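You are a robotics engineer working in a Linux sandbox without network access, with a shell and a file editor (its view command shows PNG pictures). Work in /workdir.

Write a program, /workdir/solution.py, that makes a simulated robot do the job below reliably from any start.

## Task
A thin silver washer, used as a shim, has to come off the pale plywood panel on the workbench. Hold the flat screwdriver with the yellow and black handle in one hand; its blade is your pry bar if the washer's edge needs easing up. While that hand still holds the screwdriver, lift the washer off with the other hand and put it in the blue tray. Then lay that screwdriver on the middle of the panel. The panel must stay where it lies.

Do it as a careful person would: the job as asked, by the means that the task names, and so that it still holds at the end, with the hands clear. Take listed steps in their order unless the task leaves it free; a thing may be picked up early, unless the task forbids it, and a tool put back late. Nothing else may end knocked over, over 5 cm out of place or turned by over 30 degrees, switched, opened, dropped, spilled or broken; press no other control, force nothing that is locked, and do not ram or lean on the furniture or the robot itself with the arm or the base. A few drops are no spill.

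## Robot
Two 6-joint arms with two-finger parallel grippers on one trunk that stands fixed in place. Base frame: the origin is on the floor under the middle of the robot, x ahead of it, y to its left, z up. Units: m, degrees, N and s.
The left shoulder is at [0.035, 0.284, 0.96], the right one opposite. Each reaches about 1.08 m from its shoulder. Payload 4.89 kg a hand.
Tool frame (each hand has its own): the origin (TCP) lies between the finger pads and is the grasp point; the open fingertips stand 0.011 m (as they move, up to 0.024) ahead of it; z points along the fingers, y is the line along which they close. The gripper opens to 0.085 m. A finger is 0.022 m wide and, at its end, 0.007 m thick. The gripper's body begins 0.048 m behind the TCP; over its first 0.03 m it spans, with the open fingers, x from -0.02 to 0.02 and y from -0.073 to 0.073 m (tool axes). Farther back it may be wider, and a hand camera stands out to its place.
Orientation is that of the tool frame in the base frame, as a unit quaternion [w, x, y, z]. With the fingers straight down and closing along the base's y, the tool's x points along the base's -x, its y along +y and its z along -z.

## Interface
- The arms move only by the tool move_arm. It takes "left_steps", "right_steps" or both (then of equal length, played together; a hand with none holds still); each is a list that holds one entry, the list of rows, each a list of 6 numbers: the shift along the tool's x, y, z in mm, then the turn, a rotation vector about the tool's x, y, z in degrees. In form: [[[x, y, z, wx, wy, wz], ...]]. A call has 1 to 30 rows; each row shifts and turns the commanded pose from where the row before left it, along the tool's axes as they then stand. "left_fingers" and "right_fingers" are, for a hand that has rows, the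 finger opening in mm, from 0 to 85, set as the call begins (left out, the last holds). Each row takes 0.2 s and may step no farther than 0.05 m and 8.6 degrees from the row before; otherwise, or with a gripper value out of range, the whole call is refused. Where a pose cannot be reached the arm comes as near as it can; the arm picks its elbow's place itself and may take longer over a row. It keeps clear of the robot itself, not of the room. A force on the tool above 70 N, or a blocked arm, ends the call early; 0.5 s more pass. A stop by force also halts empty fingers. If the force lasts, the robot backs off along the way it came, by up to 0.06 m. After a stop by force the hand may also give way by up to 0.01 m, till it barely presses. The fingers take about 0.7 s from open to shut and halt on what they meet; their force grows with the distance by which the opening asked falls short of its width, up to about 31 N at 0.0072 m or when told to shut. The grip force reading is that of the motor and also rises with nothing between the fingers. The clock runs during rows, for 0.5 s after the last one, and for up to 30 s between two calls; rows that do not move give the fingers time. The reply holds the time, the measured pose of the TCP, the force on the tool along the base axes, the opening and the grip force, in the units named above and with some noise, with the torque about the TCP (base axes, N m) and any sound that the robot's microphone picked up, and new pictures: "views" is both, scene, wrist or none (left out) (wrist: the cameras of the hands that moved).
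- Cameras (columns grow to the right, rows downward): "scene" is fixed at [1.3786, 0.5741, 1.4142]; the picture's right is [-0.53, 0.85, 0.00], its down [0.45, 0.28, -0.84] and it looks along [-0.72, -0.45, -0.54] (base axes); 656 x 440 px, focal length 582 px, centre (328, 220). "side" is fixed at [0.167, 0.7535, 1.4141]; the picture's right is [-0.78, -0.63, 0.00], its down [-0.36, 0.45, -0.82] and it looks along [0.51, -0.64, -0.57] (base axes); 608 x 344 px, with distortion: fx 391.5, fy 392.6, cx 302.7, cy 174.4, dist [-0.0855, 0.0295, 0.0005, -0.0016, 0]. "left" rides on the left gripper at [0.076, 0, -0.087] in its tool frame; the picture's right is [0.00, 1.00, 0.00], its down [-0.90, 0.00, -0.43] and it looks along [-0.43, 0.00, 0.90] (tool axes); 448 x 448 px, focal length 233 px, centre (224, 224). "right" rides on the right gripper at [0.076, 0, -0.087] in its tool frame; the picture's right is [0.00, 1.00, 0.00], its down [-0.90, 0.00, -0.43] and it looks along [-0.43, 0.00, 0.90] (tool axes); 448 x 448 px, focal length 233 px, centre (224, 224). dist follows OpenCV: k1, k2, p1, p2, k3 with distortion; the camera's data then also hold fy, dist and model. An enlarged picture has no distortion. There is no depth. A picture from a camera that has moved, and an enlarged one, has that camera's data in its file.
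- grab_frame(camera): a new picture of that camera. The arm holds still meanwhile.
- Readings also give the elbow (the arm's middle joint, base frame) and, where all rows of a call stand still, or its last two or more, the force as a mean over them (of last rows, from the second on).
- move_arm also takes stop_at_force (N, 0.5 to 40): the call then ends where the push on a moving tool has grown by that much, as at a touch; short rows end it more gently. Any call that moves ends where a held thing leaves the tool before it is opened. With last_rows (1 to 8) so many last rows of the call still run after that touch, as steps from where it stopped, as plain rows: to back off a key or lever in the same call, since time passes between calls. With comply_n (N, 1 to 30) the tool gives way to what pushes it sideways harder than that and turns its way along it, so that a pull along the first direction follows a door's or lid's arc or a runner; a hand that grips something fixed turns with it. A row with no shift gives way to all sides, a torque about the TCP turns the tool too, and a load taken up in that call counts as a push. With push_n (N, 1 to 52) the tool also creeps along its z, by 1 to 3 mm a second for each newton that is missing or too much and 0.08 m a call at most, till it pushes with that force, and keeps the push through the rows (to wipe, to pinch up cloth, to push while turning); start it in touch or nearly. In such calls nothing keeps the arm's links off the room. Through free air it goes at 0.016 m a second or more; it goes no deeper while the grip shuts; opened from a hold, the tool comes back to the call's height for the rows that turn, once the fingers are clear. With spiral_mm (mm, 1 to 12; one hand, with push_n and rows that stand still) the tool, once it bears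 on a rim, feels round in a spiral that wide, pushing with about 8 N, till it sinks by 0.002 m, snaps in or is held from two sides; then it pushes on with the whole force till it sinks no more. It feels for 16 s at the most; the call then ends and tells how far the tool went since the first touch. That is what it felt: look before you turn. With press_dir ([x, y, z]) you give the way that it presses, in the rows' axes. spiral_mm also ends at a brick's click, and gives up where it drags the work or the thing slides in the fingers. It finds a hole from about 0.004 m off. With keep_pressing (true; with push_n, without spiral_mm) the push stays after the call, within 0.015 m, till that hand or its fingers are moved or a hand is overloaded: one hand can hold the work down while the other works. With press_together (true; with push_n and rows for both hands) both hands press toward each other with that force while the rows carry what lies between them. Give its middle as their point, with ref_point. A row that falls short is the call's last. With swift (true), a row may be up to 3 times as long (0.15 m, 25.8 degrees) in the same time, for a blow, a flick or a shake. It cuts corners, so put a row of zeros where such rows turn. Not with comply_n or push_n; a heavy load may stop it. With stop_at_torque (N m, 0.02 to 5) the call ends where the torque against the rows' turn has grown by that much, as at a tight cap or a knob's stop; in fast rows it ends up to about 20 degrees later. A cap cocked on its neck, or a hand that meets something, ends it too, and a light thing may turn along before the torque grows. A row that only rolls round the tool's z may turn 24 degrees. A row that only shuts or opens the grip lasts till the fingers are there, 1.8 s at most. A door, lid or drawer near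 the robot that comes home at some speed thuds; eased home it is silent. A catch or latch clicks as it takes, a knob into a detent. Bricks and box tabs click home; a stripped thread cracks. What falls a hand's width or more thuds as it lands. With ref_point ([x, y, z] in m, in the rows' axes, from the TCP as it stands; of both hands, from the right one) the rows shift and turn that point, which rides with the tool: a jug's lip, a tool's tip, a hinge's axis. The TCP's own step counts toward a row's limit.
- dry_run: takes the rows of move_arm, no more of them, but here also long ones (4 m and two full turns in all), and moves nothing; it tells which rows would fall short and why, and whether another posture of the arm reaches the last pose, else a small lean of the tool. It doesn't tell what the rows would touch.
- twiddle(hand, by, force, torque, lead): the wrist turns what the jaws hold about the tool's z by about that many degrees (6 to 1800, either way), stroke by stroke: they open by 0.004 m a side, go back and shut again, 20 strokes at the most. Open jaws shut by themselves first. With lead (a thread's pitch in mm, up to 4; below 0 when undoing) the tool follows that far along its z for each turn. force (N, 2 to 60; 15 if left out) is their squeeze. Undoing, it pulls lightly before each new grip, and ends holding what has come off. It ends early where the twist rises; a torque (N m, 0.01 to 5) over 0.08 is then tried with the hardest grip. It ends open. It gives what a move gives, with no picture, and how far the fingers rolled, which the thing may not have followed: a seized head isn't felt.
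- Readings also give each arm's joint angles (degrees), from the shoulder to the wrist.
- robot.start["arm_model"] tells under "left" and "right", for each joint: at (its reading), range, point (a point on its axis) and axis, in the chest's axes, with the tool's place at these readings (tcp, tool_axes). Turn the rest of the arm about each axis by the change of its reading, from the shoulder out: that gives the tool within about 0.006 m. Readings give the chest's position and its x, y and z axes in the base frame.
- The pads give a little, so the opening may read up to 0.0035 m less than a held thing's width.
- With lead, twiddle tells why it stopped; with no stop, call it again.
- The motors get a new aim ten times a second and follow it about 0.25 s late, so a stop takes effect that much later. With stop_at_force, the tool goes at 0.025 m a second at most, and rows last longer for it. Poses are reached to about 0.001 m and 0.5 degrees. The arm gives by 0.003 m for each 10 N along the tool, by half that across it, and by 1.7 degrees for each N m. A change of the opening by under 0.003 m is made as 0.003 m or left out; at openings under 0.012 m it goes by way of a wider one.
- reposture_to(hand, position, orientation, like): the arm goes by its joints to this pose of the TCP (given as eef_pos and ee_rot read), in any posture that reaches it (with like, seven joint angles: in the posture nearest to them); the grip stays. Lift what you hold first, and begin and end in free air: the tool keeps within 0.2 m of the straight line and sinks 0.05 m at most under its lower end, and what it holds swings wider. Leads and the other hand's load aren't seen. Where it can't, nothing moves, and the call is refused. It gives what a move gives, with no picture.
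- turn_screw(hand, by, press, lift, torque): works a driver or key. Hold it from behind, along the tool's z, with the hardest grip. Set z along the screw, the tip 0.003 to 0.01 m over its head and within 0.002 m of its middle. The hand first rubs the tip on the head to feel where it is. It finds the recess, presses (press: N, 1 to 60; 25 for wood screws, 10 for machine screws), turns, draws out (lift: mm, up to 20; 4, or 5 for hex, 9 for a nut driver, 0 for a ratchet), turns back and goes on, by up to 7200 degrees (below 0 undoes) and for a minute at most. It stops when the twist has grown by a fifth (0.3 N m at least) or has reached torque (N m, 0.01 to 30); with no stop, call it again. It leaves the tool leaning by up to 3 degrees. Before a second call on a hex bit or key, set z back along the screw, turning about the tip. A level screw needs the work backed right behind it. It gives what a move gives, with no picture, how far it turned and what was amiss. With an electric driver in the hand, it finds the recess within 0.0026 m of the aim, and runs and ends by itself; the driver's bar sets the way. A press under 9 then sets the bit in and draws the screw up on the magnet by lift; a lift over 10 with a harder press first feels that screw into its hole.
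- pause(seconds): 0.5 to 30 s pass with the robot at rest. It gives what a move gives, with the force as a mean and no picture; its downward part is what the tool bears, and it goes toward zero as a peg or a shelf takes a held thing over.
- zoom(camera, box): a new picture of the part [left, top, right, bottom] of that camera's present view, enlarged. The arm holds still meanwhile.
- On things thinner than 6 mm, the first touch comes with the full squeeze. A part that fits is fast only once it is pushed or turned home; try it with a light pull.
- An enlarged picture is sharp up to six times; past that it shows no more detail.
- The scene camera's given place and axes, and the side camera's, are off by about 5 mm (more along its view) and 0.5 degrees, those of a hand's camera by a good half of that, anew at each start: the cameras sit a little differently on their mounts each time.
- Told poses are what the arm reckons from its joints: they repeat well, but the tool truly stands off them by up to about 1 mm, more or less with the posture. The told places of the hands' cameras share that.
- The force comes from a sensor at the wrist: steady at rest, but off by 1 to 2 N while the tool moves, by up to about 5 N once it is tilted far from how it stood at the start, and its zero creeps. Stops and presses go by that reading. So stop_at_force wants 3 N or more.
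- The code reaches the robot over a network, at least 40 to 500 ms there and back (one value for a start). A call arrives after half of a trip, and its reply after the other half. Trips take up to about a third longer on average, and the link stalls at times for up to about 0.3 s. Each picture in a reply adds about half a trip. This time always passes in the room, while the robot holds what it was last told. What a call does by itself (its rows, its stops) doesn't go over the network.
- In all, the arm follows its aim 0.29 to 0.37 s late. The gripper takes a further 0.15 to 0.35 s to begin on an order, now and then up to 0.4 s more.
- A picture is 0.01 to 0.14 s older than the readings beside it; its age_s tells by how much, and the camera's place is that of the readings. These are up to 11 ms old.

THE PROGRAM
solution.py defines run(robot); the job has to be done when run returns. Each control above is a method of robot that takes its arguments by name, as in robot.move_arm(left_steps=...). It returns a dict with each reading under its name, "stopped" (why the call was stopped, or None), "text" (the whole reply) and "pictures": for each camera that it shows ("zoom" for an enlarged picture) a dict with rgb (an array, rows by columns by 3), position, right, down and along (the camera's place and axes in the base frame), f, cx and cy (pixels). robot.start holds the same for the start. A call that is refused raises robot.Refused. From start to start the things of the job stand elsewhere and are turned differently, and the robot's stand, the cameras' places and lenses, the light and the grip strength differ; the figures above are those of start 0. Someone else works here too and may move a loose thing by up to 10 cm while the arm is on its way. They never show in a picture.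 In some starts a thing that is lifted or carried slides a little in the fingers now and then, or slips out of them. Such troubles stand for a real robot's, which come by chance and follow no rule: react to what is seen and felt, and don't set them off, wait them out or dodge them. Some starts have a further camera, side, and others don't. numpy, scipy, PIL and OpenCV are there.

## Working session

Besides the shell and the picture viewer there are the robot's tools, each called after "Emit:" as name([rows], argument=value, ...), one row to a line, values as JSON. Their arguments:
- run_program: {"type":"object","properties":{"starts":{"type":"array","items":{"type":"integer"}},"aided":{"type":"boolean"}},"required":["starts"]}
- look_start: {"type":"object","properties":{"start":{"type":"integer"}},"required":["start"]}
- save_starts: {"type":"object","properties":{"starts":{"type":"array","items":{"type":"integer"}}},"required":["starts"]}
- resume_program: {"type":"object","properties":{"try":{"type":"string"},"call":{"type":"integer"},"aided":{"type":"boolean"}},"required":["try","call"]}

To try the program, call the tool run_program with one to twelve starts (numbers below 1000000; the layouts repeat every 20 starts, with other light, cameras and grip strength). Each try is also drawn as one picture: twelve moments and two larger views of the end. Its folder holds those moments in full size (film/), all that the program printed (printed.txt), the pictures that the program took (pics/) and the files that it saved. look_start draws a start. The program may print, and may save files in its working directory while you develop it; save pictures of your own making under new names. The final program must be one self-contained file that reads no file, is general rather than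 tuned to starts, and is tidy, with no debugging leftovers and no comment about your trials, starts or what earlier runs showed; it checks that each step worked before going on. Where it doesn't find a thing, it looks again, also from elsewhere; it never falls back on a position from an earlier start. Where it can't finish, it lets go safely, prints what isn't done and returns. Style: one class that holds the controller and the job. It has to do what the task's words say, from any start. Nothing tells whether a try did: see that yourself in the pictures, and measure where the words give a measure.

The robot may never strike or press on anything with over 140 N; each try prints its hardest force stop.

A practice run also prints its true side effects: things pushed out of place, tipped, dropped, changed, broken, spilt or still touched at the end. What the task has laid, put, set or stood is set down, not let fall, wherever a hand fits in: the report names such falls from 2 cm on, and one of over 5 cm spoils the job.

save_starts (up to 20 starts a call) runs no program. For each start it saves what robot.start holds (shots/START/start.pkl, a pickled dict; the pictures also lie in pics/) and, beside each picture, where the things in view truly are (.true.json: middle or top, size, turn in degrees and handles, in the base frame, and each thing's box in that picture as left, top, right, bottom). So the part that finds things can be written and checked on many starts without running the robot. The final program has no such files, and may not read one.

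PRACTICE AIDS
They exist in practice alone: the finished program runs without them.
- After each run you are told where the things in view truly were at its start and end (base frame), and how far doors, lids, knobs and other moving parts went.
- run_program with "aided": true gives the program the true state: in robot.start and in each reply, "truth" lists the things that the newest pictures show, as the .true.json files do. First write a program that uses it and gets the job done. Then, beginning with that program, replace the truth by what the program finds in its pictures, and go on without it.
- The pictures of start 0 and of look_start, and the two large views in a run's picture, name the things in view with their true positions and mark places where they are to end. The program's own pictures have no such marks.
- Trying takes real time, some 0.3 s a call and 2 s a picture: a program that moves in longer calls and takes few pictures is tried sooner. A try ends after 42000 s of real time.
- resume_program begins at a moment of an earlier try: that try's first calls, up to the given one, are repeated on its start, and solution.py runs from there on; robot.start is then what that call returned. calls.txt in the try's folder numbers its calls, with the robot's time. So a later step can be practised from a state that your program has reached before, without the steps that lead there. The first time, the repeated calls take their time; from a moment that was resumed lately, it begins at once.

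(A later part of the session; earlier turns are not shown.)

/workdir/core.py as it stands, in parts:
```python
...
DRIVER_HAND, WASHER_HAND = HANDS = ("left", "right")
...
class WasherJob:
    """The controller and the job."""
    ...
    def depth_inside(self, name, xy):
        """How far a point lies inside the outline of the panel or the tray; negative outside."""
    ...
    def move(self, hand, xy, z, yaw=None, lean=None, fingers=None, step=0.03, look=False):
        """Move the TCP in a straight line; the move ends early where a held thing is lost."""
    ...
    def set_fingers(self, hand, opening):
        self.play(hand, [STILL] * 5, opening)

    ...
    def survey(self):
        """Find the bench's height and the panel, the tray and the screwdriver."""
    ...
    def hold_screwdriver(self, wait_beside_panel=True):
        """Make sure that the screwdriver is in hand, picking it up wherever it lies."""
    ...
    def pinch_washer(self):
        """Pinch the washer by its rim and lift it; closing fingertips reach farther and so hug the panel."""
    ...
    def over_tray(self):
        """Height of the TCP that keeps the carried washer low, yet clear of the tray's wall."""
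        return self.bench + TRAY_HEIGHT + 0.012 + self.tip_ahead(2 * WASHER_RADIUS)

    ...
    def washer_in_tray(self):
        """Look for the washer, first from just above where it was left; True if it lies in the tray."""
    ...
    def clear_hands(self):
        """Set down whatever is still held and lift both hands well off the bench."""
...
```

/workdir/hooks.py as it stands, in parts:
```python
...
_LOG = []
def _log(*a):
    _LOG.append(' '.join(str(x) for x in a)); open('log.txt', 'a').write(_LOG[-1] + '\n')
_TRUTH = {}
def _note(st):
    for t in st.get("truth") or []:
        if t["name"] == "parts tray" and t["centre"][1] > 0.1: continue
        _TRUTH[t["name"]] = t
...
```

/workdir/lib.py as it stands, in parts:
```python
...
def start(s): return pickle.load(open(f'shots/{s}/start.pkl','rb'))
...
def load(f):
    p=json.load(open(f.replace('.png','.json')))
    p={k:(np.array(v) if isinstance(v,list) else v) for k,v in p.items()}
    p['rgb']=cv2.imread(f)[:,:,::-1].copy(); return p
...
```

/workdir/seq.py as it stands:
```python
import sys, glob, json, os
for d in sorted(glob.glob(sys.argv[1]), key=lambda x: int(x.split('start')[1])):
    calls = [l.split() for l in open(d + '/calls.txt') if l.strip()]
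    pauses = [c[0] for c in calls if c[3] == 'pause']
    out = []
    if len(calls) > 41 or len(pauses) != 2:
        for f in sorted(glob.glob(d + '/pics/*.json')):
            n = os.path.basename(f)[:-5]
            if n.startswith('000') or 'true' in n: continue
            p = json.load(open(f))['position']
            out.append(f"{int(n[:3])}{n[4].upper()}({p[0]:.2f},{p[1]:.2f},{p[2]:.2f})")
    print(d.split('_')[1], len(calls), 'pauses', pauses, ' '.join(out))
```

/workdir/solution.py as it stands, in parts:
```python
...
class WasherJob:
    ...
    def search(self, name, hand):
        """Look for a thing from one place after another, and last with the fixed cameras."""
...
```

```bash
cd /workdir && md5sum solution.py core.py && python seq.py 'runs/024_*' && python - <<'EOF'
import json, glob, numpy as np, os
for s in (1024, 1044, 1015):
    print(s)
    for f in sorted(glob.glob(f'runs/024_start{s}/pics/*right.json')):
        j = json.load(open(f)); a = np.array(j['along'])
        print('  ', os.path.basename(f)[:3], np.round(j['position'], 3), 'lean', round(float(np.degrees(np.arccos(-a[2])) - 25.5)))
EOF
```

```text
36112876402c0190f2f428d5d8508175  solution.py
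36112876402c0190f2f428d5d8508175  core.py
start1012 52 pauses ['26', '33', '47'] 1L(0.50,0.53,1.17) 3R(0.57,-0.02,1.17) 4L(0.67,0.53,0.95) 6L(0.67,0.53,0.91) 8L(0.49,0.54,1.17) 10L(0.69,0.48,0.95) 11L(0.69,0.47,0.91) 22R(0.58,-0.02,1.17) 23R(0.76,-0.17,0.96) 25R(0.76,-0.18,0.89) 32R(0.63,-0.30,0.89) 39R(0.63,-0.30,0.95) 41R(0.57,-0.02,1.17) 49L(0.56,0.12,1.17) 51L(0.74,0.14,0.96) 52L(0.75,0.14,0.91) 68L(0.76,0.02,0.98)
start1013 51 pauses ['23', '36', '46'] 1L(0.41,0.33,1.17) 3R(0.53,-0.12,1.17) 4L(0.53,0.45,0.95) 6L(0.53,0.45,0.90) 8L(0.42,0.33,1.17) 10L(0.62,0.45,0.95) 11L(0.62,0.46,0.90) 22R(0.53,-0.12,1.17) 23R(0.54,-0.11,0.96) 25R(0.54,-0.11,0.89) 35R(0.53,-0.11,0.96) 36R(0.54,-0.11,0.96) 38R(0.54,-0.11,0.89) 46R(0.58,-0.40,0.89) 52R(0.58,-0.40,0.96) 54R(0.52,-0.11,1.17) 66L(0.71,0.07,0.98)
start1014 86 pauses ['15', '36', '46', '58', '71', '81'] 1L(0.46,0.46,1.17) 3R(0.53,-0.12,1.17) 4L(0.64,0.45,0.95) 6L(0.65,0.45,0.90) 8L(0.46,0.46,1.17) 10L(0.59,0.51,0.95) 12L(0.60,0.51,0.90) 25L(0.46,0.41,1.17) 27L(0.67,0.44,0.95) 29L(0.67,0.43,0.90) 39R(0.52,-0.12,1.17) 40R(0.52,-0.27,0.96) 42R(0.52,-0.27,0.89) 54R(0.51,-0.27,0.95) 55R(0.52,-0.27,0.96) 57R(0.52,-0.27,0.89) 67R(0.51,-0.28,0.96) 68R(0.52,-0.27,0.96) 69R(0.52,-0.27,0.89) 77R(0.51,-0.38,0.89) 82R(0.51,-0.38,0.95) 83R(0.52,-0.31,0.96) 84R(0.52,-0.31,0.89) 92R(0.51,-0.42,0.89) 98R(0.51,-0.42,0.95) 99R(0.52,-0.12,1.17) 110L(0.71,-0.08,0.98)
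start1015 71 pauses ['21', '32', '44', '56', '66'] 1L(0.49,0.47,1.17) 3R(0.57,-0.06,1.17) 4L(0.58,0.56,0.95) 6L(0.58,0.56,0.90) 16R(0.57,-0.06,1.17) 17R(0.65,-0.13,0.96) 19R(0.65,-0.13,0.89) 27R(0.63,-0.28,0.89) 32R(0.63,-0.28,0.95) 33R(0.64,-0.23,0.96) 35R(0.65,-0.23,0.89) 46R(0.63,-0.23,0.95) 48R(0.64,-0.23,0.96) 49R(0.64,-0.23,0.89) 57R(0.63,-0.32,0.89) 62R(0.63,-0.32,0.95) 64R(0.64,-0.26,0.96) 65R(0.64,-0.26,0.89) 73R(0.63,-0.35,0.89) 78R(0.63,-0.35,0.95) 79R(0.57,-0.07,1.17) 91L(0.75,0.12,0.98)
start1016 61 pauses ['11', '33', '46', '56'] 1L(0.57,0.49,1.17) 3R(0.52,-0.07,1.17) 4L(0.75,0.62,0.94) 6L(0.76,0.62,0.90) 19L(0.49,0.44,1.17) 21L(0.70,0.60,0.95) 23L(0.70,0.60,0.90) 33R(0.52,-0.07,1.17) 34R(0.65,-0.05,0.96) 36R(0.65,-0.05,0.89) 44R(0.60,-0.22,0.89) 49R(0.60,-0.22,0.95) 50R(0.62,-0.16,0.96) 52R(0.62,-0.16,0.89) 60R(0.58,-0.35,0.89) 66R(0.58,-0.35,0.95) 68R(0.52,-0.07,1.17) 80L(0.71,0.12,0.98)
start1017 82 pauses ['10', '33', '40', '52', '63', '77'] 1L(0.52,0.51,1.17) 3R(0.57,-0.06,1.17) 4L(0.57,0.47,0.95) 6L(0.56,0.47,0.91) 17L(0.51,0.51,1.17) 19L(0.56,0.47,0.95) 20L(0.56,0.47,0.90) 31R(0.57,-0.06,1.17) 32R(0.57,-0.20,0.96) 34R(0.57,-0.21,0.89) 42R(0.63,-0.35,0.89) 48R(0.63,-0.35,0.96) 50R(0.57,-0.07,1.17) 58L(0.57,-0.00,1.17) 60L(0.75,0.00,0.96) 61L(0.76,0.00,0.91) 74L(0.57,-0.02,1.17) 76L(0.75,-0.02,0.96) 77L(0.76,-0.02,0.92) 88L(0.57,-0.01,1.17) 90L(0.75,0.13,0.96) 91L(0.75,0.14,0.92) 105L(0.76,0.12,0.98)
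start1018 48 pauses ['22', '29', '43'] 1L(0.51,0.47,1.17) 3R(0.57,-0.12,1.17) 4L(0.65,0.60,0.95) 6L(0.65,0.61,0.90) 16R(0.57,-0.12,1.17) 17R(0.66,-0.26,0.96) 19R(0.66,-0.26,0.89) 27R(0.58,-0.41,0.89) 33R(0.58,-0.41,0.96) 35R(0.56,-0.12,1.17) 43L(0.56,0.07,1.17) 45L(0.74,0.10,0.96) 46L(0.74,0.10,0.91) 62L(0.76,-0.08,0.98)
start1019 37 pauses ['22', '32'] 
start1024 41 pauses ['26', '36'] 
start1027 59 pauses ['10', '21', '44', '54'] 1L(0.54,0.42,1.18) 3R(0.62,-0.03,1.18) 4L(0.62,0.34,0.95) 6L(0.62,0.34,0.91) 19L(0.54,0.42,1.17) 20L(0.62,0.34,0.95) 22L(0.62,0.34,0.90) 35L(0.54,0.42,1.17) 36L(0.62,0.33,0.95) 38L(0.62,0.34,0.90) 49R(0.62,-0.03,1.18) 50R(0.78,-0.09,0.96) 52R(0.78,-0.09,0.89) 60R(0.68,-0.30,0.89) 67R(0.68,-0.30,0.95) 68R(0.62,-0.02,1.17) 80L(0.81,0.17,0.98)
start1039 47 pauses ['19', '32', '42'] 1L(0.60,0.60,1.17) 3R(0.62,-0.06,1.17) 4L(0.76,0.59,0.95) 6L(0.76,0.59,0.91) 16R(0.62,-0.06,1.17) 17R(0.78,-0.05,0.96) 19R(0.78,-0.05,0.89) 29R(0.77,-0.06,0.96) 30R(0.78,-0.05,0.96) 31R(0.78,-0.05,0.89) 39R(0.66,-0.36,0.89) 46R(0.65,-0.36,0.96) 48R(0.62,-0.07,1.17) 60L(0.81,-0.03,0.98)
start1044 41 pauses ['26', '36'] 
1024
   000 [ 0.469 -0.13   1.113] lean 0
   003 [ 0.568 -0.076  1.175] lean 10
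   022 [ 0.568 -0.076  1.175] lean 10
   023 [0.704 0.082 0.958] lean 0
   025 [0.705 0.08  0.888] lean 0
   033 [ 0.575 -0.348  0.887] lean 8
   040 [ 0.574 -0.349  0.954] lean 8
   041 [ 0.57  -0.063  1.171] lean 10
1044
   000 [ 0.462 -0.158  1.15 ] lean 0
   003 [ 0.57  -0.061  1.177] lean 10
   022 [ 0.57  -0.061  1.177] lean 10
   023 [0.706 0.077 0.957] lean 0
   025 [0.706 0.081 0.888] lean 0
   033 [ 0.573 -0.352  0.888] lean 8
   040 [ 0.574 -0.352  0.956] lean 8
   042 [ 0.566 -0.068  1.172] lean 10
1015
   000 [ 0.42  -0.262  1.165] lean 0
   003 [ 0.573 -0.063  1.168] lean 10
   016 [ 0.573 -0.063  1.168] lean 10
   017 [ 0.647 -0.132  0.958] lean 0
   019 [ 0.647 -0.133  0.887] lean 0
   027 [ 0.63  -0.276  0.889] lean 5
   032 [ 0.628 -0.277  0.955] lean 8
   033 [ 0.644 -0.228  0.957] lean 0
   035 [ 0.646 -0.228  0.887] lean 0
   046 [ 0.633 -0.231  0.954] lean 8
   048 [ 0.645 -0.226  0.957] lean 0
   049 [ 0.644 -0.226  0.887] lean 0
   057 [ 0.63  -0.318  0.89 ] lean 6
   062 [ 0.627 -0.318  0.954] lean 8
   064 [ 0.644 -0.263  0.957] lean 0
   065 [ 0.644 -0.263  0.887] lean 0
   073 [ 0.628 -0.347  0.888] lean 7
   078 [ 0.627 -0.347  0.954] lean 8
   079 [ 0.566 -0.068  1.172] lean 10
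```

View /workdir/runs/024_start1015/film.png

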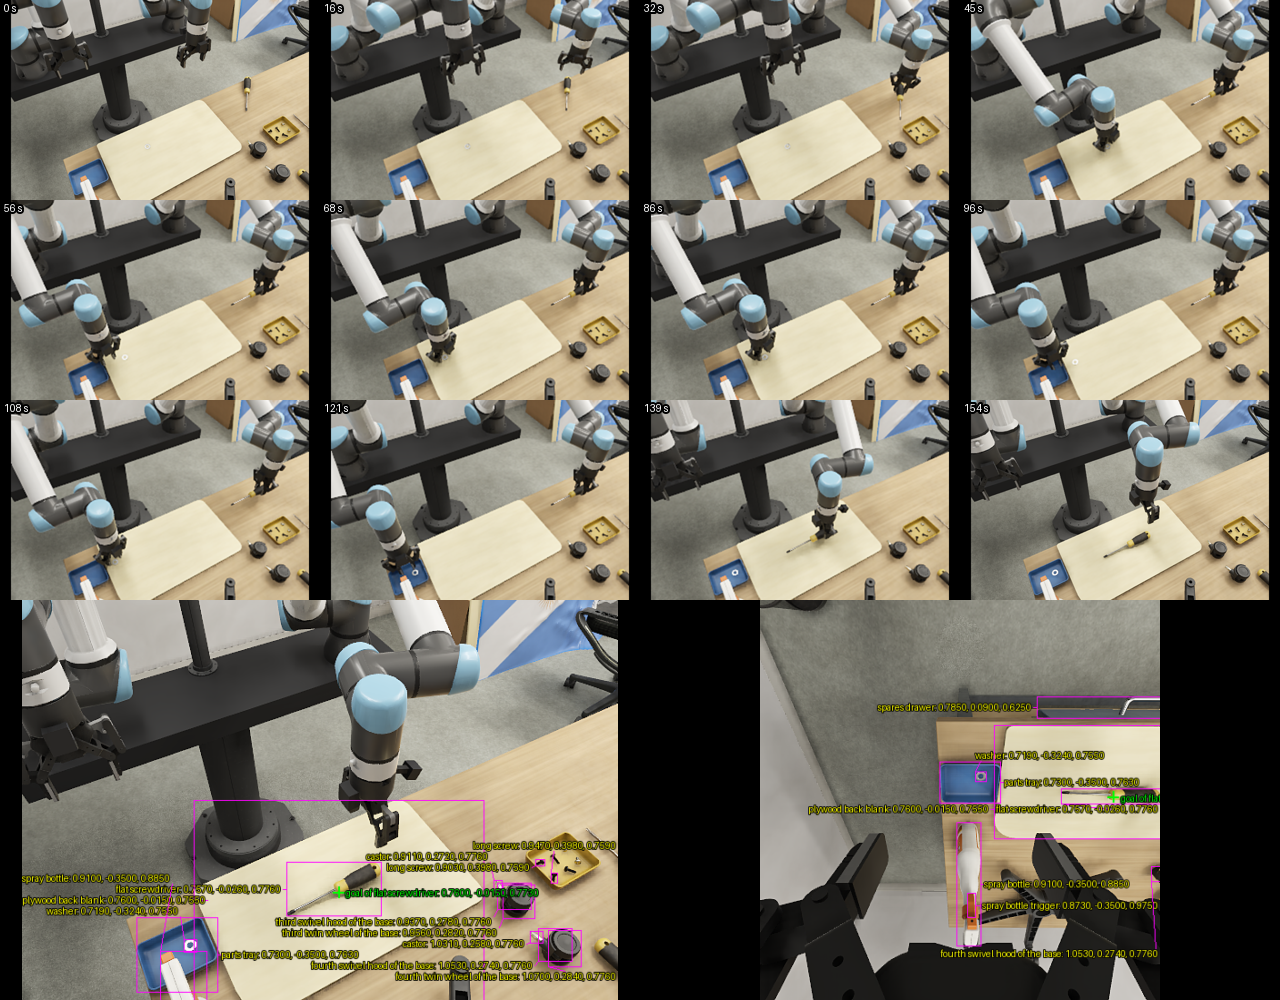

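```bash
cd /workdir && cp solution.py final_v1.py && cat > exp8.py <<'EOF'


def run(robot):
    _TRUTH.clear(); _LOG.clear(); _note(robot.start)
    j = WasherJob(robot); H = WASHER_HAND
    offsets = [-0.006, 0.0, 0.005, 0.010, 0.016, 0.024, 0.032]
    offsets = offsets[int(abs(robot.start["left_eef_pos"][0]) * 1e4) % 4:]
    def where():
        t, p, tr = _TRUTH["washer"], _TRUTH["plywood back blank"], _TRUTH["parts tray"]
        return f"past edge {1000 * (p['centre'][1] - 0.265 - t['centre'][1]):.0f} in tray {1000 * j.depth_inside('tray', t['centre'][:2]):.0f} z {t['centre'][2]} tilt {t['tilt']}"
    try:
        j.survey(); j.hold_screwdriver()
        label = "start"
        for offset in offsets + [None]:
            first = None
            for n in range(1, 7):
                inside = j.washer_in_tray()
                first = first or where()
                if inside:
                    print(label, first, "-> counted as in tray after", n - 1, where()); raise StopIteration
                j.hold_screwdriver()
                if j.pinch_washer():
                    break
            else:
                print(label, first, "-> STUCK", where()); raise StopIteration
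            print(label, first, "-> picked at try", n)
            if offset is None: break
            xy = np.array([j.places["tray"].xy[0] - 0.012, j.places["panel"].xy[1] - 0.265 - offset])
            j.move(H, xy, j.over_tray(), 0.0, 7.0)
            j.set_fingers(H, 0.028); j.gripping[H] = True; label = f"drop {1000 * offset:.0f}:"
            _log("=====", label)
    except StopIteration:
        pass
    except RuntimeError as e:
        print("ERR", label, e, where())
    j.clear_hands()
EOF
cat core.py hooks.py exp8.py > solution.py
```

```text
(no output)
```

Emit:
run_program(starts=[1000,1005,1009,1002,1010,1011,1019,1024], aided=true)

```text
start 1000: the program ran to its end; ended at 252 s after 71 calls; force stops 0; side effects: none; picture: runs/025_start1000/film.png
truly, at the start (base frame, m): flat screwdriver middle [0.701, 0.473, 0.765], turned 88.0 degrees; washer middle [0.83, -0.18, 0.762], turned 85.0 degrees; parts tray middle [0.73, -0.4, 0.763], turned 90.0 degrees; plywood back blank middle [0.76, -0.065, 0.755], turned 0.0 degrees; spray bottle trigger middle [0.873, -0.4, 0.975], turned to -0.0 degrees (shut 0.0, open 20.0); spray bottle middle [0.91, -0.4, 0.885], turned 0.0 degrees
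truly, at the end (base frame, m): flat screwdriver middle [0.728, 0.392, 0.765], turned -90.0 degrees; washer middle [0.719, -0.331, 0.772], turned -165.0 degrees; parts tray middle [0.73, -0.4, 0.763], turned 90.0 degrees; plywood back blank middle [0.76, -0.065, 0.755], turned 0.0 degrees; spray bottle trigger middle [0.873, -0.4, 0.975], turned to -0.0 degrees (shut 0.0, open 20.0); spray bottle middle [0.91, -0.4, 0.885], turned 0.0 degrees; short screw middle [0.905, 0.43, 0.759], turned -50.0 degrees; long screw middle [0.914, 0.388, 0.759], turned 121.0 degrees; long screw middle [0.903, 0.348, 0.759], turned 27.0 degrees; parts tray middle [0.925, 0.39, 0.763], turned 90.0 degrees; short screw middle [0.939, 0.427, 0.759], turned -3.0 degrees; long screw middle [0.95, 0.394, 0.759], turned 168.0 degrees; long screw middle [0.947, 0.348, 0.759], turned 74.0 degrees; castor middle [0.911, 0.222, 0.776], turned 80.0 degrees; third swivel hood of the base middle [0.937, 0.228, 0.776], turned to -0.0 degrees (shut 0.0, open 360.0); third twin wheel of the base middle [0.956, 0.232, 0.776], turned to 0.0 degrees (shut 0.0, open 360.0)
truly, parts that move: spray bottle trigger turns from 0 (shut) to 20 (open) degrees: -0 at the start, -0 to -0 on the way, -0 at the end; third swivel hood of the base turns from 0 (shut) to 360 (open) degrees: -0 at the start, -0 to -0 on the way, -0 at the end; third twin wheel of the base turns from 0 (shut) to 360 (open) degrees: 0 at the start, 0 to 0 on the way, 0 at the end; tool drawer slides from 0 (shut) to 360 (open) mm: 0 at the start, 0 to 0 on the way, 0 at the end
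start past edge -150 in tray -152 z 0.762 tilt 0 -> picked at try 1
drop 0: past edge 0 in tray -4 z 0.79 tilt 7 -> picked at try 1
drop 5: past edge 1 in tray -5 z 0.772 tilt 121 -> STUCK past edge 1 in tray -7 z 0.772 tilt 121

start 1005: the program ran to its end; ended at 128 s after 54 calls; force stops 0; side effects: washer was let fall 3 cm into its place; picture: runs/025_start1005/film.png
truly, at the start (base frame, m): flat screwdriver middle [0.718, 0.477, 0.765], turned 21.0 degrees; washer middle [0.722, -0.212, 0.762], turned -137.0 degrees; parts tray middle [0.73, -0.35, 0.763], turned 90.0 degrees; plywood back blank middle [0.76, -0.015, 0.755], turned 0.0 degrees; spray bottle trigger middle [0.873, -0.35, 0.975], turned to -0.0 degrees (shut 0.0, open 20.0); spray bottle middle [0.91, -0.35, 0.885], turned 0.0 degrees; castor middle [0.911, 0.272, 0.776], turned 80.0 degrees; third swivel hood of the base middle [0.937, 0.278, 0.776], turned to -0.0 degrees (shut 0.0, open 360.0); long screw middle [0.903, 0.398, 0.759], turned 27.0 degrees; third twin wheel of the base middle [0.956, 0.282, 0.776], turned to 0.0 degrees (shut 0.0, open 360.0); long screw middle [0.914, 0.438, 0.759], turned 121.0 degrees; parts tray middle [0.925, 0.44, 0.763], turned 90.0 degrees; long screw middle [0.947, 0.398, 0.759], turned 74.0 degrees; short screw middle [0.905, 0.48, 0.759], turned -50.0 degrees; long screw middle [0.95, 0.444, 0.759], turned 168.0 degrees; short screw middle [0.939, 0.477, 0.759], turned -3.0 degrees
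truly, at the end (base frame, m): flat screwdriver middle [0.728, 0.43, 0.765], turned -90.0 degrees; washer middle [0.73, -0.315, 0.755], turned 154.0 degrees; parts tray middle [0.731, -0.35, 0.763], turned 90.0 degrees; plywood back blank middle [0.763, -0.014, 0.755], turned 1.0 degrees; spray bottle trigger middle [0.873, -0.35, 0.975], turned to -0.0 degrees (shut 0.0, open 20.0); spray bottle middle [0.91, -0.35, 0.885], turned 0.0 degrees; short screw middle [0.905, 0.48, 0.759], turned -50.0 degrees; long screw middle [0.914, 0.438, 0.759], turned 121.0 degrees; long screw middle [0.903, 0.398, 0.759], turned 27.0 degrees; parts tray middle [0.925, 0.44, 0.763], turned 90.0 degrees; short screw middle [0.939, 0.477, 0.759], turned -3.0 degrees; long screw middle [0.95, 0.444, 0.759], turned 168.0 degrees; long screw middle [0.947, 0.398, 0.759], turned 74.0 degrees; castor middle [0.911, 0.272, 0.776], turned 80.0 degrees; tool drawer middle [0.785, 0.61, 0.625], slid to 0.0 (shut 0.0, open 0.36); third swivel hood of the base middle [0.937, 0.278, 0.776], turned to -0.0 degrees (shut 0.0, open 360.0)
truly, parts that move: spray bottle trigger turns from 0 (shut) to 20 (open) degrees: -0 at the start, -0 to -0 on the way, -0 at the end; third swivel hood of the base turns from 0 (shut) to 360 (open) degrees: -0 at the start, -0 to -0 on the way, -0 at the end; third twin wheel of the base turns from 0 (shut) to 360 (open) degrees: 0 at the start, 0 to 0 on the way, 0 at the end; tool drawer slides from 0 (shut) to 360 (open) mm: 0 at the start, 0 to 0 on the way, 0 at the end
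start past edge -68 in tray -72 z 0.762 tilt 0 -> picked at try 1
drop 0: past edge -7 in tray -13 z 0.762 tilt 180 -> picked at try 1
drop 5: past edge 7 in tray 0 z 0.777 tilt 180 -> picked at try 1
drop 10: past edge 36 in tray 29 z 0.755 tilt 0 -> counted as in tray after 0 past edge 36 in tray 29 z 0.755 tilt 0

start 1009: the program ran to its end; ended at 113 s after 43 calls; force stops 0; side effects: none; picture: runs/025_start1009/film.png
truly, at the start (base frame, m): flat screwdriver middle [0.8, 0.608, 0.765], turned -104.0 degrees; washer middle [0.73, -0.107, 0.762], turned 136.0 degrees; parts tray middle [0.73, -0.3, 0.763], turned 90.0 degrees; plywood back blank middle [0.76, 0.035, 0.755], turned 0.0 degrees; spray bottle trigger middle [0.873, -0.3, 0.975], turned to -0.0 degrees (shut 0.0, open 20.0); castor middle [0.911, 0.322, 0.776], turned 80.0 degrees; long screw middle [0.903, 0.448, 0.759], turned 27.0 degrees; third swivel hood of the base middle [0.937, 0.328, 0.776], turned to -0.0 degrees (shut 0.0, open 360.0); long screw middle [0.914, 0.488, 0.759], turned 121.0 degrees; short screw middle [0.905, 0.53, 0.759], turned -50.0 degrees; parts tray middle [0.925, 0.49, 0.763], turned 90.0 degrees; third twin wheel of the base middle [0.956, 0.332, 0.776], turned to 0.0 degrees (shut 0.0, open 360.0); long screw middle [0.947, 0.448, 0.759], turned 74.0 degrees; spray bottle middle [0.91, -0.3, 0.885], turned 0.0 degrees; long screw middle [0.95, 0.494, 0.759], turned 168.0 degrees; short screw middle [0.939, 0.527, 0.759], turned -3.0 degrees
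truly, at the end (base frame, m): flat screwdriver middle [0.726, 0.485, 0.765], turned -91.0 degrees; washer middle [0.734, -0.269, 0.755], turned 156.0 degrees; parts tray middle [0.739, -0.3, 0.763], turned 90.0 degrees; plywood back blank middle [0.76, 0.035, 0.755], turned 0.0 degrees; spray bottle trigger middle [0.873, -0.3, 0.975], turned to -0.0 degrees (shut 0.0, open 20.0); spray bottle middle [0.91, -0.3, 0.885], turned 0.0 degrees; short screw middle [0.905, 0.53, 0.759], turned -50.0 degrees; long screw middle [0.914, 0.488, 0.759], turned 121.0 degrees; long screw middle [0.903, 0.448, 0.759], turned 27.0 degrees; parts tray middle [0.925, 0.49, 0.763], turned 90.0 degrees; short screw middle [0.939, 0.527, 0.759], turned -3.0 degrees; long screw middle [0.95, 0.494, 0.759], turned 168.0 degrees; long screw middle [0.947, 0.448, 0.759], turned 74.0 degrees; castor middle [0.911, 0.322, 0.776], turned 80.0 degrees; third swivel hood of the base middle [0.937, 0.328, 0.776], turned to -0.0 degrees (shut 0.0, open 360.0); third twin wheel of the base middle [0.956, 0.332, 0.776], turned to 0.0 degrees (shut 0.0, open 360.0)
truly, parts that move: spray bottle trigger turns from 0 (shut) to 20 (open) degrees: -0 at the start, -0 to -0 on the way, -0 at the end; third swivel hood of the base turns from 0 (shut) to 360 (open) degrees: -0 at the start, -0 to -0 on the way, -0 at the end; third twin wheel of the base turns from 0 (shut) to 360 (open) degrees: 0 at the start, 0 to 0 on the way, 0 at the end
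start past edge -123 in tray -124 z 0.762 tilt 0 -> picked at try 1
drop 5: past edge 7 in tray 3 z 0.777 tilt 0 -> picked at try 1
drop 10: past edge 39 in tray 35 z 0.755 tilt 180 -> counted as in tray after 0 past edge 39 in tray 35 z 0.755 tilt 180

start 1002: the program ran to its end; ended at 241 s after 86 calls; force stops 0; side effects: none; picture: runs/025_start1002/film.png
truly, at the start (base frame, m): flat screwdriver middle [0.682, 0.373, 0.765], turned 101.0 degrees; washer middle [0.721, -0.077, 0.762], turned -113.0 degrees; parts tray middle [0.686, -0.37, 0.763], turned -12.0 degrees; plywood back blank middle [0.76, -0.015, 0.755], turned 0.0 degrees; spray bottle trigger middle [0.873, -0.35, 0.975], turned to -0.0 degrees (shut 0.0, open 20.0); spray bottle middle [0.91, -0.35, 0.885], turned 0.0 degrees; castor middle [0.911, 0.272, 0.776], turned 80.0 degrees; long screw middle [0.903, 0.398, 0.759], turned 27.0 degrees; third swivel hood of the base middle [0.937, 0.278, 0.776], turned to -0.0 degrees (shut 0.0, open 360.0)
truly, at the end (base frame, m): flat screwdriver middle [0.728, 0.434, 0.765], turned -90.0 degrees; washer middle [0.683, -0.303, 0.751], turned -42.0 degrees; parts tray middle [0.686, -0.37, 0.763], turned -12.0 degrees; plywood back blank middle [0.76, -0.015, 0.755], turned 0.0 degrees; spray bottle trigger middle [0.873, -0.35, 0.975], turned to -0.0 degrees (shut 0.0, open 20.0); spray bottle middle [0.91, -0.35, 0.885], turned 0.0 degrees; short screw middle [0.905, 0.48, 0.759], turned -50.0 degrees; long screw middle [0.914, 0.438, 0.759], turned 121.0 degrees; long screw middle [0.903, 0.398, 0.759], turned 27.0 degrees; parts tray middle [0.925, 0.44, 0.763], turned 90.0 degrees; short screw middle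 [0.939, 0.477, 0.759], turned -3.0 degrees; long screw middle [0.95, 0.444, 0.759], turned 168.0 degrees; long screw middle [0.947, 0.398, 0.759], turned 74.0 degrees; castor middle [0.911, 0.272, 0.776], turned 80.0 degrees; third swivel hood of the base middle [0.937, 0.278, 0.776], turned to -0.0 degrees (shut 0.0, open 360.0); third twin wheel of the base middle [0.956, 0.282, 0.776], turned to 0.0 degrees (shut 0.0, open 360.0)
truly, parts that move: spray bottle trigger turns from 0 (shut) to 20 (open) degrees: -0 at the start, -0 to -0 on the way, -0 at the end; third swivel hood of the base turns from 0 (shut) to 360 (open) degrees: -0 at the start, -0 to -0 on the way, -0 at the end; third twin wheel of the base turns from 0 (shut) to 360 (open) degrees: 0 at the start, 0 to 0 on the way, 0 at the end; spares drawer slides from 0 (shut) to 360 (open) mm: 0 at the start, 0 to 0 on the way, 0 at the end
start past edge -203 in tray -241 z 0.762 tilt 0 -> picked at try 2
drop 5: past edge 13 in tray -23 z 0.751 tilt 0 -> picked at try 1
drop 10: past edge 12 in tray -24 z 0.751 tilt 0 -> picked at try 1
drop 16: past edge 19 in tray -17 z 0.751 tilt 0 -> picked at try 1
drop 24: past edge 23 in tray -15 z 0.751 tilt 0 -> STUCK past edge 23 in tray -14 z 0.751 tilt 0

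start 1010: the program ran to its end; ended at 264 s after 114 calls; force stops 0; side effects: washer was let fall 3 cm into its place; picture: runs/025_start1010/film.png
truly, at the start (base frame, m): flat screwdriver middle [0.8, 0.455, 0.765], turned -64.0 degrees; washer middle [0.753, -0.145, 0.762], turned 140.0 degrees; parts tray middle [0.721, -0.419, 0.763], turned -179.0 degrees; plywood back blank middle [0.81, -0.065, 0.755], turned 0.0 degrees; spray bottle trigger middle [0.923, -0.4, 0.975], turned to -0.0 degrees (shut 0.0, open 20.0); spray bottle middle [0.96, -0.4, 0.885], turned 0.0 degrees; castor middle [0.961, 0.222, 0.776], turned 80.0 degrees; long screw middle [0.953, 0.348, 0.759], turned 27.0 degrees; third swivel hood of the base middle [0.987, 0.228, 0.776], turned to -0.0 degrees (shut 0.0, open 360.0)
truly, at the end (base frame, m): flat screwdriver middle [0.773, 0.386, 0.762], turned -93.0 degrees; washer middle [0.709, -0.358, 0.751], turned -147.0 degrees; parts tray middle [0.721, -0.419, 0.763], turned -179.0 degrees; plywood back blank middle [0.81, -0.065, 0.755], turned 0.0 degrees; spray bottle trigger middle [0.923, -0.4, 0.975], turned to -0.0 degrees (shut 0.0, open 20.0); short screw middle [0.955, 0.43, 0.759], turned -50.0 degrees; long screw middle [0.964, 0.388, 0.759], turned 121.0 degrees; long screw middle [0.953, 0.348, 0.759], turned 27.0 degrees; spray bottle middle [0.96, -0.4, 0.885], turned 0.0 degrees; parts tray middle [0.975, 0.39, 0.763], turned 90.0 degrees; short screw middle [0.989, 0.427, 0.759], turned -3.0 degrees; long screw middle [1.0, 0.394, 0.759], turned 168.0 degrees; long screw middle [0.997, 0.348, 0.759], turned 74.0 degrees; castor middle [0.961, 0.222, 0.776], turned 80.0 degrees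; third swivel hood of the base middle [0.987, 0.228, 0.776], turned to -0.0 degrees (shut 0.0, open 360.0); third twin wheel of the base middle [1.006, 0.232, 0.776], turned to 0.0 degrees (shut 0.0, open 360.0)
truly, parts that move: spray bottle trigger turns from 0 (shut) to 20 (open) degrees: -0 at the start, -0 to -0 on the way, -0 at the end; third swivel hood of the base turns from 0 (shut) to 360 (open) degrees: -0 at the start, -0 to -0 on the way, -0 at the end; third twin wheel of the base turns from 0 (shut) to 360 (open) degrees: 0 at the start, 0 to 0 on the way, 0 at the end; spares drawer slides from 0 (shut) to 360 (open) mm: 0 at the start, 0 to 0 on the way, 0 at the end
start past edge -185 in tray -220 z 0.762 tilt 0 -> picked at try 1
drop 0: past edge 9 in tray -28 z 0.757 tilt 31 -> picked at try 1
drop 5: past edge 20 in tray -17 z 0.751 tilt 0 -> picked at try 1
drop 10: past edge 15 in tray -24 z 0.751 tilt 0 -> picked at try 1
drop 16: past edge 16 in tray -23 z 0.751 tilt 0 -> picked at try 1
drop 24: past edge 25 in tray -14 z 0.751 tilt 0 -> picked at try 2
drop 32: past edge 28 in tray -11 z 0.751 tilt 180 -> STUCK past edge 28 in tray -11 z 0.751 tilt 180

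start 1011: the program ran to its end; ended at 248 s after 113 calls; force stops 1, the hardest at 70 N; side effects: washer was let fall 3 cm into its place; picture: runs/025_start1011/film.png
truly, at the start (base frame, m): flat screwdriver middle [0.745, 0.35, 0.765], turned 1.0 degrees; washer middle [0.798, -0.029, 0.762], turned -127.0 degrees; parts tray middle [0.725, -0.416, 0.763], turned 156.0 degrees; plywood back blank middle [0.76, -0.065, 0.755], turned 0.0 degrees; spray bottle trigger middle [0.873, -0.4, 0.975], turned to -0.0 degrees (shut 0.0, open 20.0)
truly, at the end (base frame, m): flat screwdriver middle [0.732, 0.382, 0.765], turned -90.0 degrees; washer middle [0.718, -0.343, 0.751], turned 16.0 degrees; parts tray middle [0.726, -0.43, 0.763], turned 159.0 degrees; plywood back blank middle [0.762, -0.066, 0.755], turned 0.0 degrees; spray bottle trigger middle [0.873, -0.4, 0.975], turned to -0.0 degrees (shut 0.0, open 20.0); spray bottle middle [0.91, -0.4, 0.885], turned 0.0 degrees; short screw middle [0.905, 0.43, 0.759], turned -50.0 degrees; long screw middle [0.914, 0.388, 0.759], turned 121.0 degrees; long screw middle [0.903, 0.348, 0.759], turned 27.0 degrees; parts tray middle [0.925, 0.39, 0.763], turned 90.0 degrees; long screw middle [0.947, 0.348, 0.759], turned 74.0 degrees; castor middle [0.911, 0.222, 0.776], turned 80.0 degrees; third swivel hood of the base middle [0.937, 0.228, 0.776], turned to -0.0 degrees (shut 0.0, open 360.0); tool drawer middle [0.785, 0.56, 0.625], slid to 0.0 (shut 0.0, open 0.36); third twin wheel of the base middle [0.956, 0.232, 0.776], turned to 0.0 degrees (shut 0.0, open 360.0); screwdriver middle [0.999, 0.509, 0.762], turned -3.0 degrees
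truly, parts that move: spray bottle trigger turns from 0 (shut) to 20 (open) degrees: -0 at the start, -0 to -0 on the way, -0 at the end; third swivel hood of the base turns from 0 (shut) to 360 (open) degrees: -0 at the start, -0 to -0 on the way, -0 at the end; third twin wheel of the base turns from 0 (shut) to 360 (open) degrees: 0 at the start, 0 to 0 on the way, 0 at the end; tool drawer slides from 0 (shut) to 360 (open) mm: 0 at the start, 0 to 0 on the way, 0 at the end; spares drawer slides from 0 (shut) to 360 (open) mm: 0 at the start, 0 to 0 on the way, 0 at the end; fourth swivel hood of the base turns from 0 (shut) to 360 (open) degrees: -0 at the start, -0 to -0 on the way, -0 at the end
start past edge -301 in tray -331 z 0.762 tilt 0 -> picked at try 2
drop 0: past edge -28 in tray -53 z 0.762 tilt 0 -> picked at try 2
drop 5: past edge 7 in tray -18 z 0.758 tilt 34 -> picked at try 3
drop 10: past edge 11 in tray -29 z 0.757 tilt 29 -> STUCK past edge 12 in tray -28 z 0.751 tilt 0

start 1019: the program ran to its end; ended at 261 s after 67 calls; force stops 0; side effects: washer was let fall 4 cm into its place; picture: runs/025_start1019/film.png
truly, at the start (base frame, m): flat screwdriver middle [0.78, 0.597, 0.765], turned -146.0 degrees; washer middle [0.853, -0.019, 0.762], turned -103.0 degrees; parts tray middle [0.756, -0.364, 0.763], turned -160.0 degrees; plywood back blank middle [0.81, -0.015, 0.755], turned 0.0 degrees; long screw middle [0.953, 0.398, 0.759], turned 27.0 degrees; long screw middle [0.964, 0.438, 0.759], turned 121.0 degrees; short screw middle [0.955, 0.48, 0.759], turned -50.0 degrees; castor middle [0.961, 0.272, 0.776], turned 80.0 degrees; parts tray middle [0.975, 0.44, 0.763], turned 90.0 degrees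; third swivel hood of the base middle [0.987, 0.278, 0.776], turned to -0.0 degrees (shut 0.0, open 360.0); long screw middle [0.997, 0.398, 0.759], turned 74.0 degrees; spray bottle trigger middle [0.923, -0.35, 0.975], turned to -0.0 degrees (shut 0.0, open 20.0); long screw middle [1.0, 0.444, 0.759], turned 168.0 degrees; short screw middle [0.989, 0.477, 0.759], turned -3.0 degrees; third twin wheel of the base middle [1.006, 0.282, 0.776], turned to 0.0 degrees (shut 0.0, open 360.0)
truly, at the end (base frame, m): flat screwdriver middle [0.776, 0.44, 0.765], turned -91.0 degrees; washer middle [0.743, -0.293, 0.751], turned -134.0 degrees; parts tray middle [0.756, -0.364, 0.763], turned -160.0 degrees; plywood back blank middle [0.81, -0.015, 0.755], turned 0.0 degrees; spray bottle trigger middle [0.923, -0.35, 0.975], turned to -0.0 degrees (shut 0.0, open 20.0); spray bottle middle [0.96, -0.35, 0.885], turned 0.0 degrees; short screw middle [0.955, 0.48, 0.759], turned -50.0 degrees; parts tray middle [0.975, 0.44, 0.763], turned 90.0 degrees; short screw middle [0.989, 0.477, 0.759], turned -3.0 degrees; castor middle [0.961, 0.272, 0.776], turned 80.0 degrees; third swivel hood of the base middle [0.987, 0.278, 0.776], turned to -0.0 degrees (shut 0.0, open 360.0); third twin wheel of the base middle [1.006, 0.282, 0.776], turned to 0.0 degrees (shut 0.0, open 360.0); screwdriver middle [1.049, 0.559, 0.762], turned -3.0 degrees; castor middle [1.081, 0.258, 0.776], turned 100.0 degrees; fourth swivel hood of the base middle [1.103, 0.274, 0.776], turned to -0.0 degrees (shut 0.0, open 360.0); fourth twin wheel of the base middle [1.12, 0.284, 0.776], turned to 0.0 degrees (shut 0.0, open 360.0)
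truly, parts that move: third swivel hood of the base turns from 0 (shut) to 360 (open) degrees: -0 at the start, -0 to -0 on the way, -0 at the end; spray bottle trigger turns from 0 (shut) to 20 (open) degrees: -0 at the start, -0 to -0 on the way, -0 at the end; third twin wheel of the base turns from 0 (shut) to 360 (open) degrees: 0 at the start, 0 to 0 on the way, 0 at the end; fourth swivel hood of the base turns from 0 (shut) to 360 (open) degrees: -0 at the start, -0 to -0 on the way, -0 at the end; fourth twin wheel of the base turns from 0 (shut) to 360 (open) degrees: 0 at the start, 0 to 0 on the way, 0 at the end
start past edge -261 in tray -235 z 0.762 tilt 0 -> picked at try 1
drop 5: past edge 13 in tray -19 z 0.751 tilt 0 -> STUCK past edge 13 in tray -23 z 0.751 tilt 0

start 1024: the program ran to its end; ended at 142 s after 56 calls; force stops 0; side effects: washer was let fall 4 cm into its place; picture: runs/025_start1024/film.png
truly, at the start (base frame, m): flat screwdriver middle [0.679, 0.454, 0.765], turned -104.0 degrees; washer middle [0.764, 0.13, 0.762], turned -7.0 degrees; parts tray middle [0.675, -0.353, 0.763], turned 0.0 degrees; plywood back blank middle [0.76, -0.015, 0.755], turned 0.0 degrees; spray bottle trigger middle [0.873, -0.35, 0.975], turned to -0.0 degrees (shut 0.0, open 20.0)
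truly, at the end (base frame, m): flat screwdriver middle [0.722, 0.442, 0.762], turned -93.0 degrees; washer middle [0.669, -0.293, 0.751], turned 61.0 degrees; parts tray middle [0.675, -0.353, 0.763], turned 0.0 degrees; plywood back blank middle [0.762, -0.014, 0.755], turned 1.0 degrees; spray bottle trigger middle [0.873, -0.35, 0.975], turned to -0.0 degrees (shut 0.0, open 20.0); short screw middle [0.905, 0.48, 0.759], turned -50.0 degrees; spray bottle middle [0.91, -0.35, 0.885], turned 0.0 degrees; long screw middle [0.914, 0.438, 0.759], turned 121.0 degrees; long screw middle [0.903, 0.398, 0.759], turned 27.0 degrees; parts tray middle [0.925, 0.44, 0.763], turned 90.0 degrees; short screw middle [0.939, 0.477, 0.759], turned -3.0 degrees; long screw middle [0.95, 0.444, 0.759], turned 168.0 degrees; long screw middle [0.947, 0.398, 0.759], turned 74.0 degrees; castor middle [0.911, 0.272, 0.776], turned 80.0 degrees; third swivel hood of the base middle [0.937, 0.278, 0.776], turned to -0.0 degrees (shut 0.0, open 360.0); third twin wheel of the base middle [0.956, 0.282, 0.776], turned to 0.0 degrees (shut 0.0, open 360.0)
truly, parts that move: spray bottle trigger turns from 0 (shut) to 20 (open) degrees: -0 at the start, -0 to -0 on the way, -0 at the end; third swivel hood of the base turns from 0 (shut) to 360 (open) degrees: -0 at the start, -0 to -0 on the way, -0 at the end; third twin wheel of the base turns from 0 (shut) to 360 (open) degrees: 0 at the start, 0 to 0 on the way, 0 at the end; fourth swivel hood of the base turns from 0 (shut) to 360 (open) degrees: -0 at the start, -0 to -0 on the way, -0 at the end
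start past edge -410 in tray -428 z 0.762 tilt 0 -> picked at try 1
drop 5: past edge 13 in tray -9 z 0.751 tilt 180 -> STUCK past edge 14 in tray -11 z 0.751 tilt 180
```

```bash
cd /workdir && cp final_v1.py solution.py && cat > tailx.py <<'EOF'
import sys, re
L = open(sys.argv[1] + '/log.txt').read().split('\n')
i = max(k for k, l in enumerate(L) if l.startswith('====='))
n = 0
for l in L[i:]:
    if 'fit washer' in l:
        m = re.search(r'camz=(\S+) lev=(\S+) half=(\S+).*score=(\S+) err (\[[^\]]*\])', l); o = '  see z%s lev%s h%s s%s %s' % m.groups()
    elif 'TOUCH' in l or 'f=0.021 ' in l:
        m = re.search(r'f=(\S+) (\[[^\]]*\]) yaw=(\S+).*wR=(\S+)', l); o = '%s %s y%s w%s' % m.groups()
    else: continue
    print(o); n += 1
    if n >= int(sys.argv[2]): break
EOF
for s in 1002 1019 1024 1011 1010; do echo == $s; python tailx.py runs/025_start$s 11; done
```

```text
== 1002
  see z0.955 lev0.7496 h0.08 s15.90 [-1.5  1.3]
  see z0.947 lev0.7496 h0.13 s19.49 [-0.5  1.3]
  see z0.877 lev0.7496 h0.03 s4.40 [-0.5  4.3]
  see z0.955 lev0.7496 h0.08 s19.35 [-0.7  2.2]
  see z0.947 lev0.7496 h0.13 s20.89 [-0.7  1.2]
  see z0.877 lev0.7496 h0.03 s4.74 [-0.7  4.2]
  see z0.955 lev0.7496 h0.08 s18.27 [-0.5  2.2]
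  see z0.947 lev0.7496 h0.13 s21.09 [-0.5  1.2]
  see z0.877 lev0.7496 h0.03 s4.75 [-0.5  4.2]
  see z0.956 lev0.7496 h0.08 s18.02 [-0.6  1.3]
  see z0.946 lev0.7496 h0.13 s20.09 [-0.6  0.3]
== 1019
  see z0.954 lev0.7502 h0.08 s13.21 [-1.2  0.7]
  see z0.946 lev0.7502 h0.13 s22.42 [-0.2 -1.3]
  see z0.946 lev0.7502 h0.13 s19.07 [0.8 1.7]
  see z0.946 lev0.7502 h0.13 s22.55 [-0.2 -1.3]
  see z0.946 lev0.7502 h0.13 s17.40 [0.8 1.7]
  see z0.954 lev0.7502 h0.08 s17.97 [0.3 1.9]
  see z0.946 lev0.7502 h0.13 s18.51 [0.3 1.9]
  see z0.876 lev0.7502 h0.03 s15.90 [0.3 0.9]
None [0.744, -0.2921, 0.7829] y-85 w0.0425
0.021 [0.7443, -0.2919, 0.7847] y-85 w0.0217
  see z0.965 lev0.7608 h0.08 s15.23 [0.5 6.1]
== 1024
  see z0.949 lev0.7500 h0.08 s7.73 [-1.6  0.9]
  see z0.941 lev0.7500 h0.13 s7.17 [-0.6  6.9]
  see z0.870 lev0.7500 h0.03 s4.15 [-4.6  9.9]
  see z0.949 lev0.7500 h0.08 s9.14 [-0.7  7.6]
  see z0.941 lev0.7500 h0.13 s8.54 [-0.7  6.6]
  see z0.870 lev0.7500 h0.03 s4.63 [-4.7 10.6]
  see z0.950 lev0.7500 h0.08 s9.42 [-1.8  6.6]
  see z0.940 lev0.7500 h0.13 s6.92 [-0.8  6.6]
  see z0.871 lev0.7500 h0.03 s4.40 [ 3.2 10.6]
  see z0.949 lev0.7500 h0.08 s8.84 [-0.9  6.8]
  see z0.940 lev0.7500 h0.13 s6.86 [-0.9  6.8]
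== 1011
  see z0.954 lev0.7498 h0.08 s13.84 [1.6 1. ]
  see z0.945 lev0.7498 h0.13 s14.72 [-0.4  1. ]
  see z0.875 lev0.7498 h0.03 s6.33 [-0.4  8. ]
None [0.7173, -0.3399, 0.783] y90 w0.0423
0.021 [0.7176, -0.3397, 0.7848] y90 w0.0217
  see z0.965 lev0.7609 h0.08 s22.31 [-0.2 -5.8]
  see z0.957 lev0.7609 h0.13 s15.46 [-0.2 -5.8]
  see z0.887 lev0.7609 h0.03 s4.02 [-0.2 -8.8]
  see z0.964 lev0.7609 h0.08 s19.09 [-0.6 -6.1]
  see z0.956 lev0.7609 h0.13 s14.65 [-0.6 -5.1]
  see z0.887 lev0.7609 h0.03 s4.02 [-0.6 -9.1]
== 1010
  see z0.954 lev0.7493 h0.08 s15.59 [-1.6  1.1]
  see z0.945 lev0.7493 h0.13 s9.62 [-0.6  2.1]
  see z0.875 lev0.7493 h0.03 s1.96 [-0.6  3.1]
  see z0.954 lev0.7493 h0.08 s8.51 [0.1 2.2]
  see z0.945 lev0.7493 h0.13 s8.89 [0.1 2.2]
  see z0.875 lev0.7493 h0.03 s2.70 [-0.9  2.2]
  see z0.953 lev0.7493 h0.08 s8.23 [0.  2.8]
  see z0.945 lev0.7493 h0.13 s10.42 [-1.   1.8]
  see z0.874 lev0.7493 h0.03 s1.72 [0.  2.8]
  see z0.954 lev0.7493 h0.08 s8.10 [-0.7  2.8]
  see z0.945 lev0.7493 h0.13 s9.28 [-0.7  1.8]
```

```bash
cd /workdir && python tailx.py runs/025_start1000 12; ls runs/025_start1000/pics/*right.png | sed -n '9,16p'; python - <<'EOF'
import glob
from PIL import Image
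a = sorted(glob.glob('runs/025_start1000/pics/*right.png'))
b = sorted(glob.glob('runs/025_start1024/pics/*right.png'))
fs = a[-4:] + b[-3:] + sorted(glob.glob('runs/025_start1010/pics/*right.png'))[-1:]
im = Image.new('RGB', (4 * 300, 2 * 300))
for i, f in enumerate(fs):
    im.paste(Image.open(f).convert('RGB').crop((124, 60, 324, 260)).resize((300, 300)), (300 * (i % 4), 300 * (i // 4)))
im.save('gap_views.png')
EOF
```

```text
  see z0.955 lev0.7504 h0.08 s3.43 [-0.7  0.6]
  see z1.172 lev0.7614 h0.16 s1.25 [27.3  1.7]
  see z1.172 lev0.7504 h0.20 s2.99 [-129.7  -20.3]
  see z1.171 lev0.7614 h0.16 s1.13 [12.3  1.7]
  see z1.171 lev0.7504 h0.20 s3.21 [193.3 -49.3]
  see z1.173 lev0.7614 h0.16 s1.40 [-10.7   0.7]
  see z1.173 lev0.7504 h0.20 s10.10 [ 14.3 -14.3]
  see z1.173 lev0.7524 h0.03 s10.05 [ 13.3 -13.3]
  see z0.947 lev0.7524 h0.13 s2.80 [ -35.7 -115.3]
  see z0.955 lev0.7524 h0.08 s2.04 [69. -5.]
  see z1.171 lev0.7614 h0.16 s1.01 [42.3  1.7]
  see z1.171 lev0.7524 h0.20 s3.68 [ 8.3 -3.3]
runs/025_start1000/pics/049_right.png
runs/025_start1000/pics/051_right.png
runs/025_start1000/pics/052_right.png
runs/025_start1000/pics/054_right.png
runs/025_start1000/pics/056_right.png
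runs/025_start1000/pics/058_right.png
runs/025_start1000/pics/059_right.png
runs/025_start1000/pics/061_right.png
```

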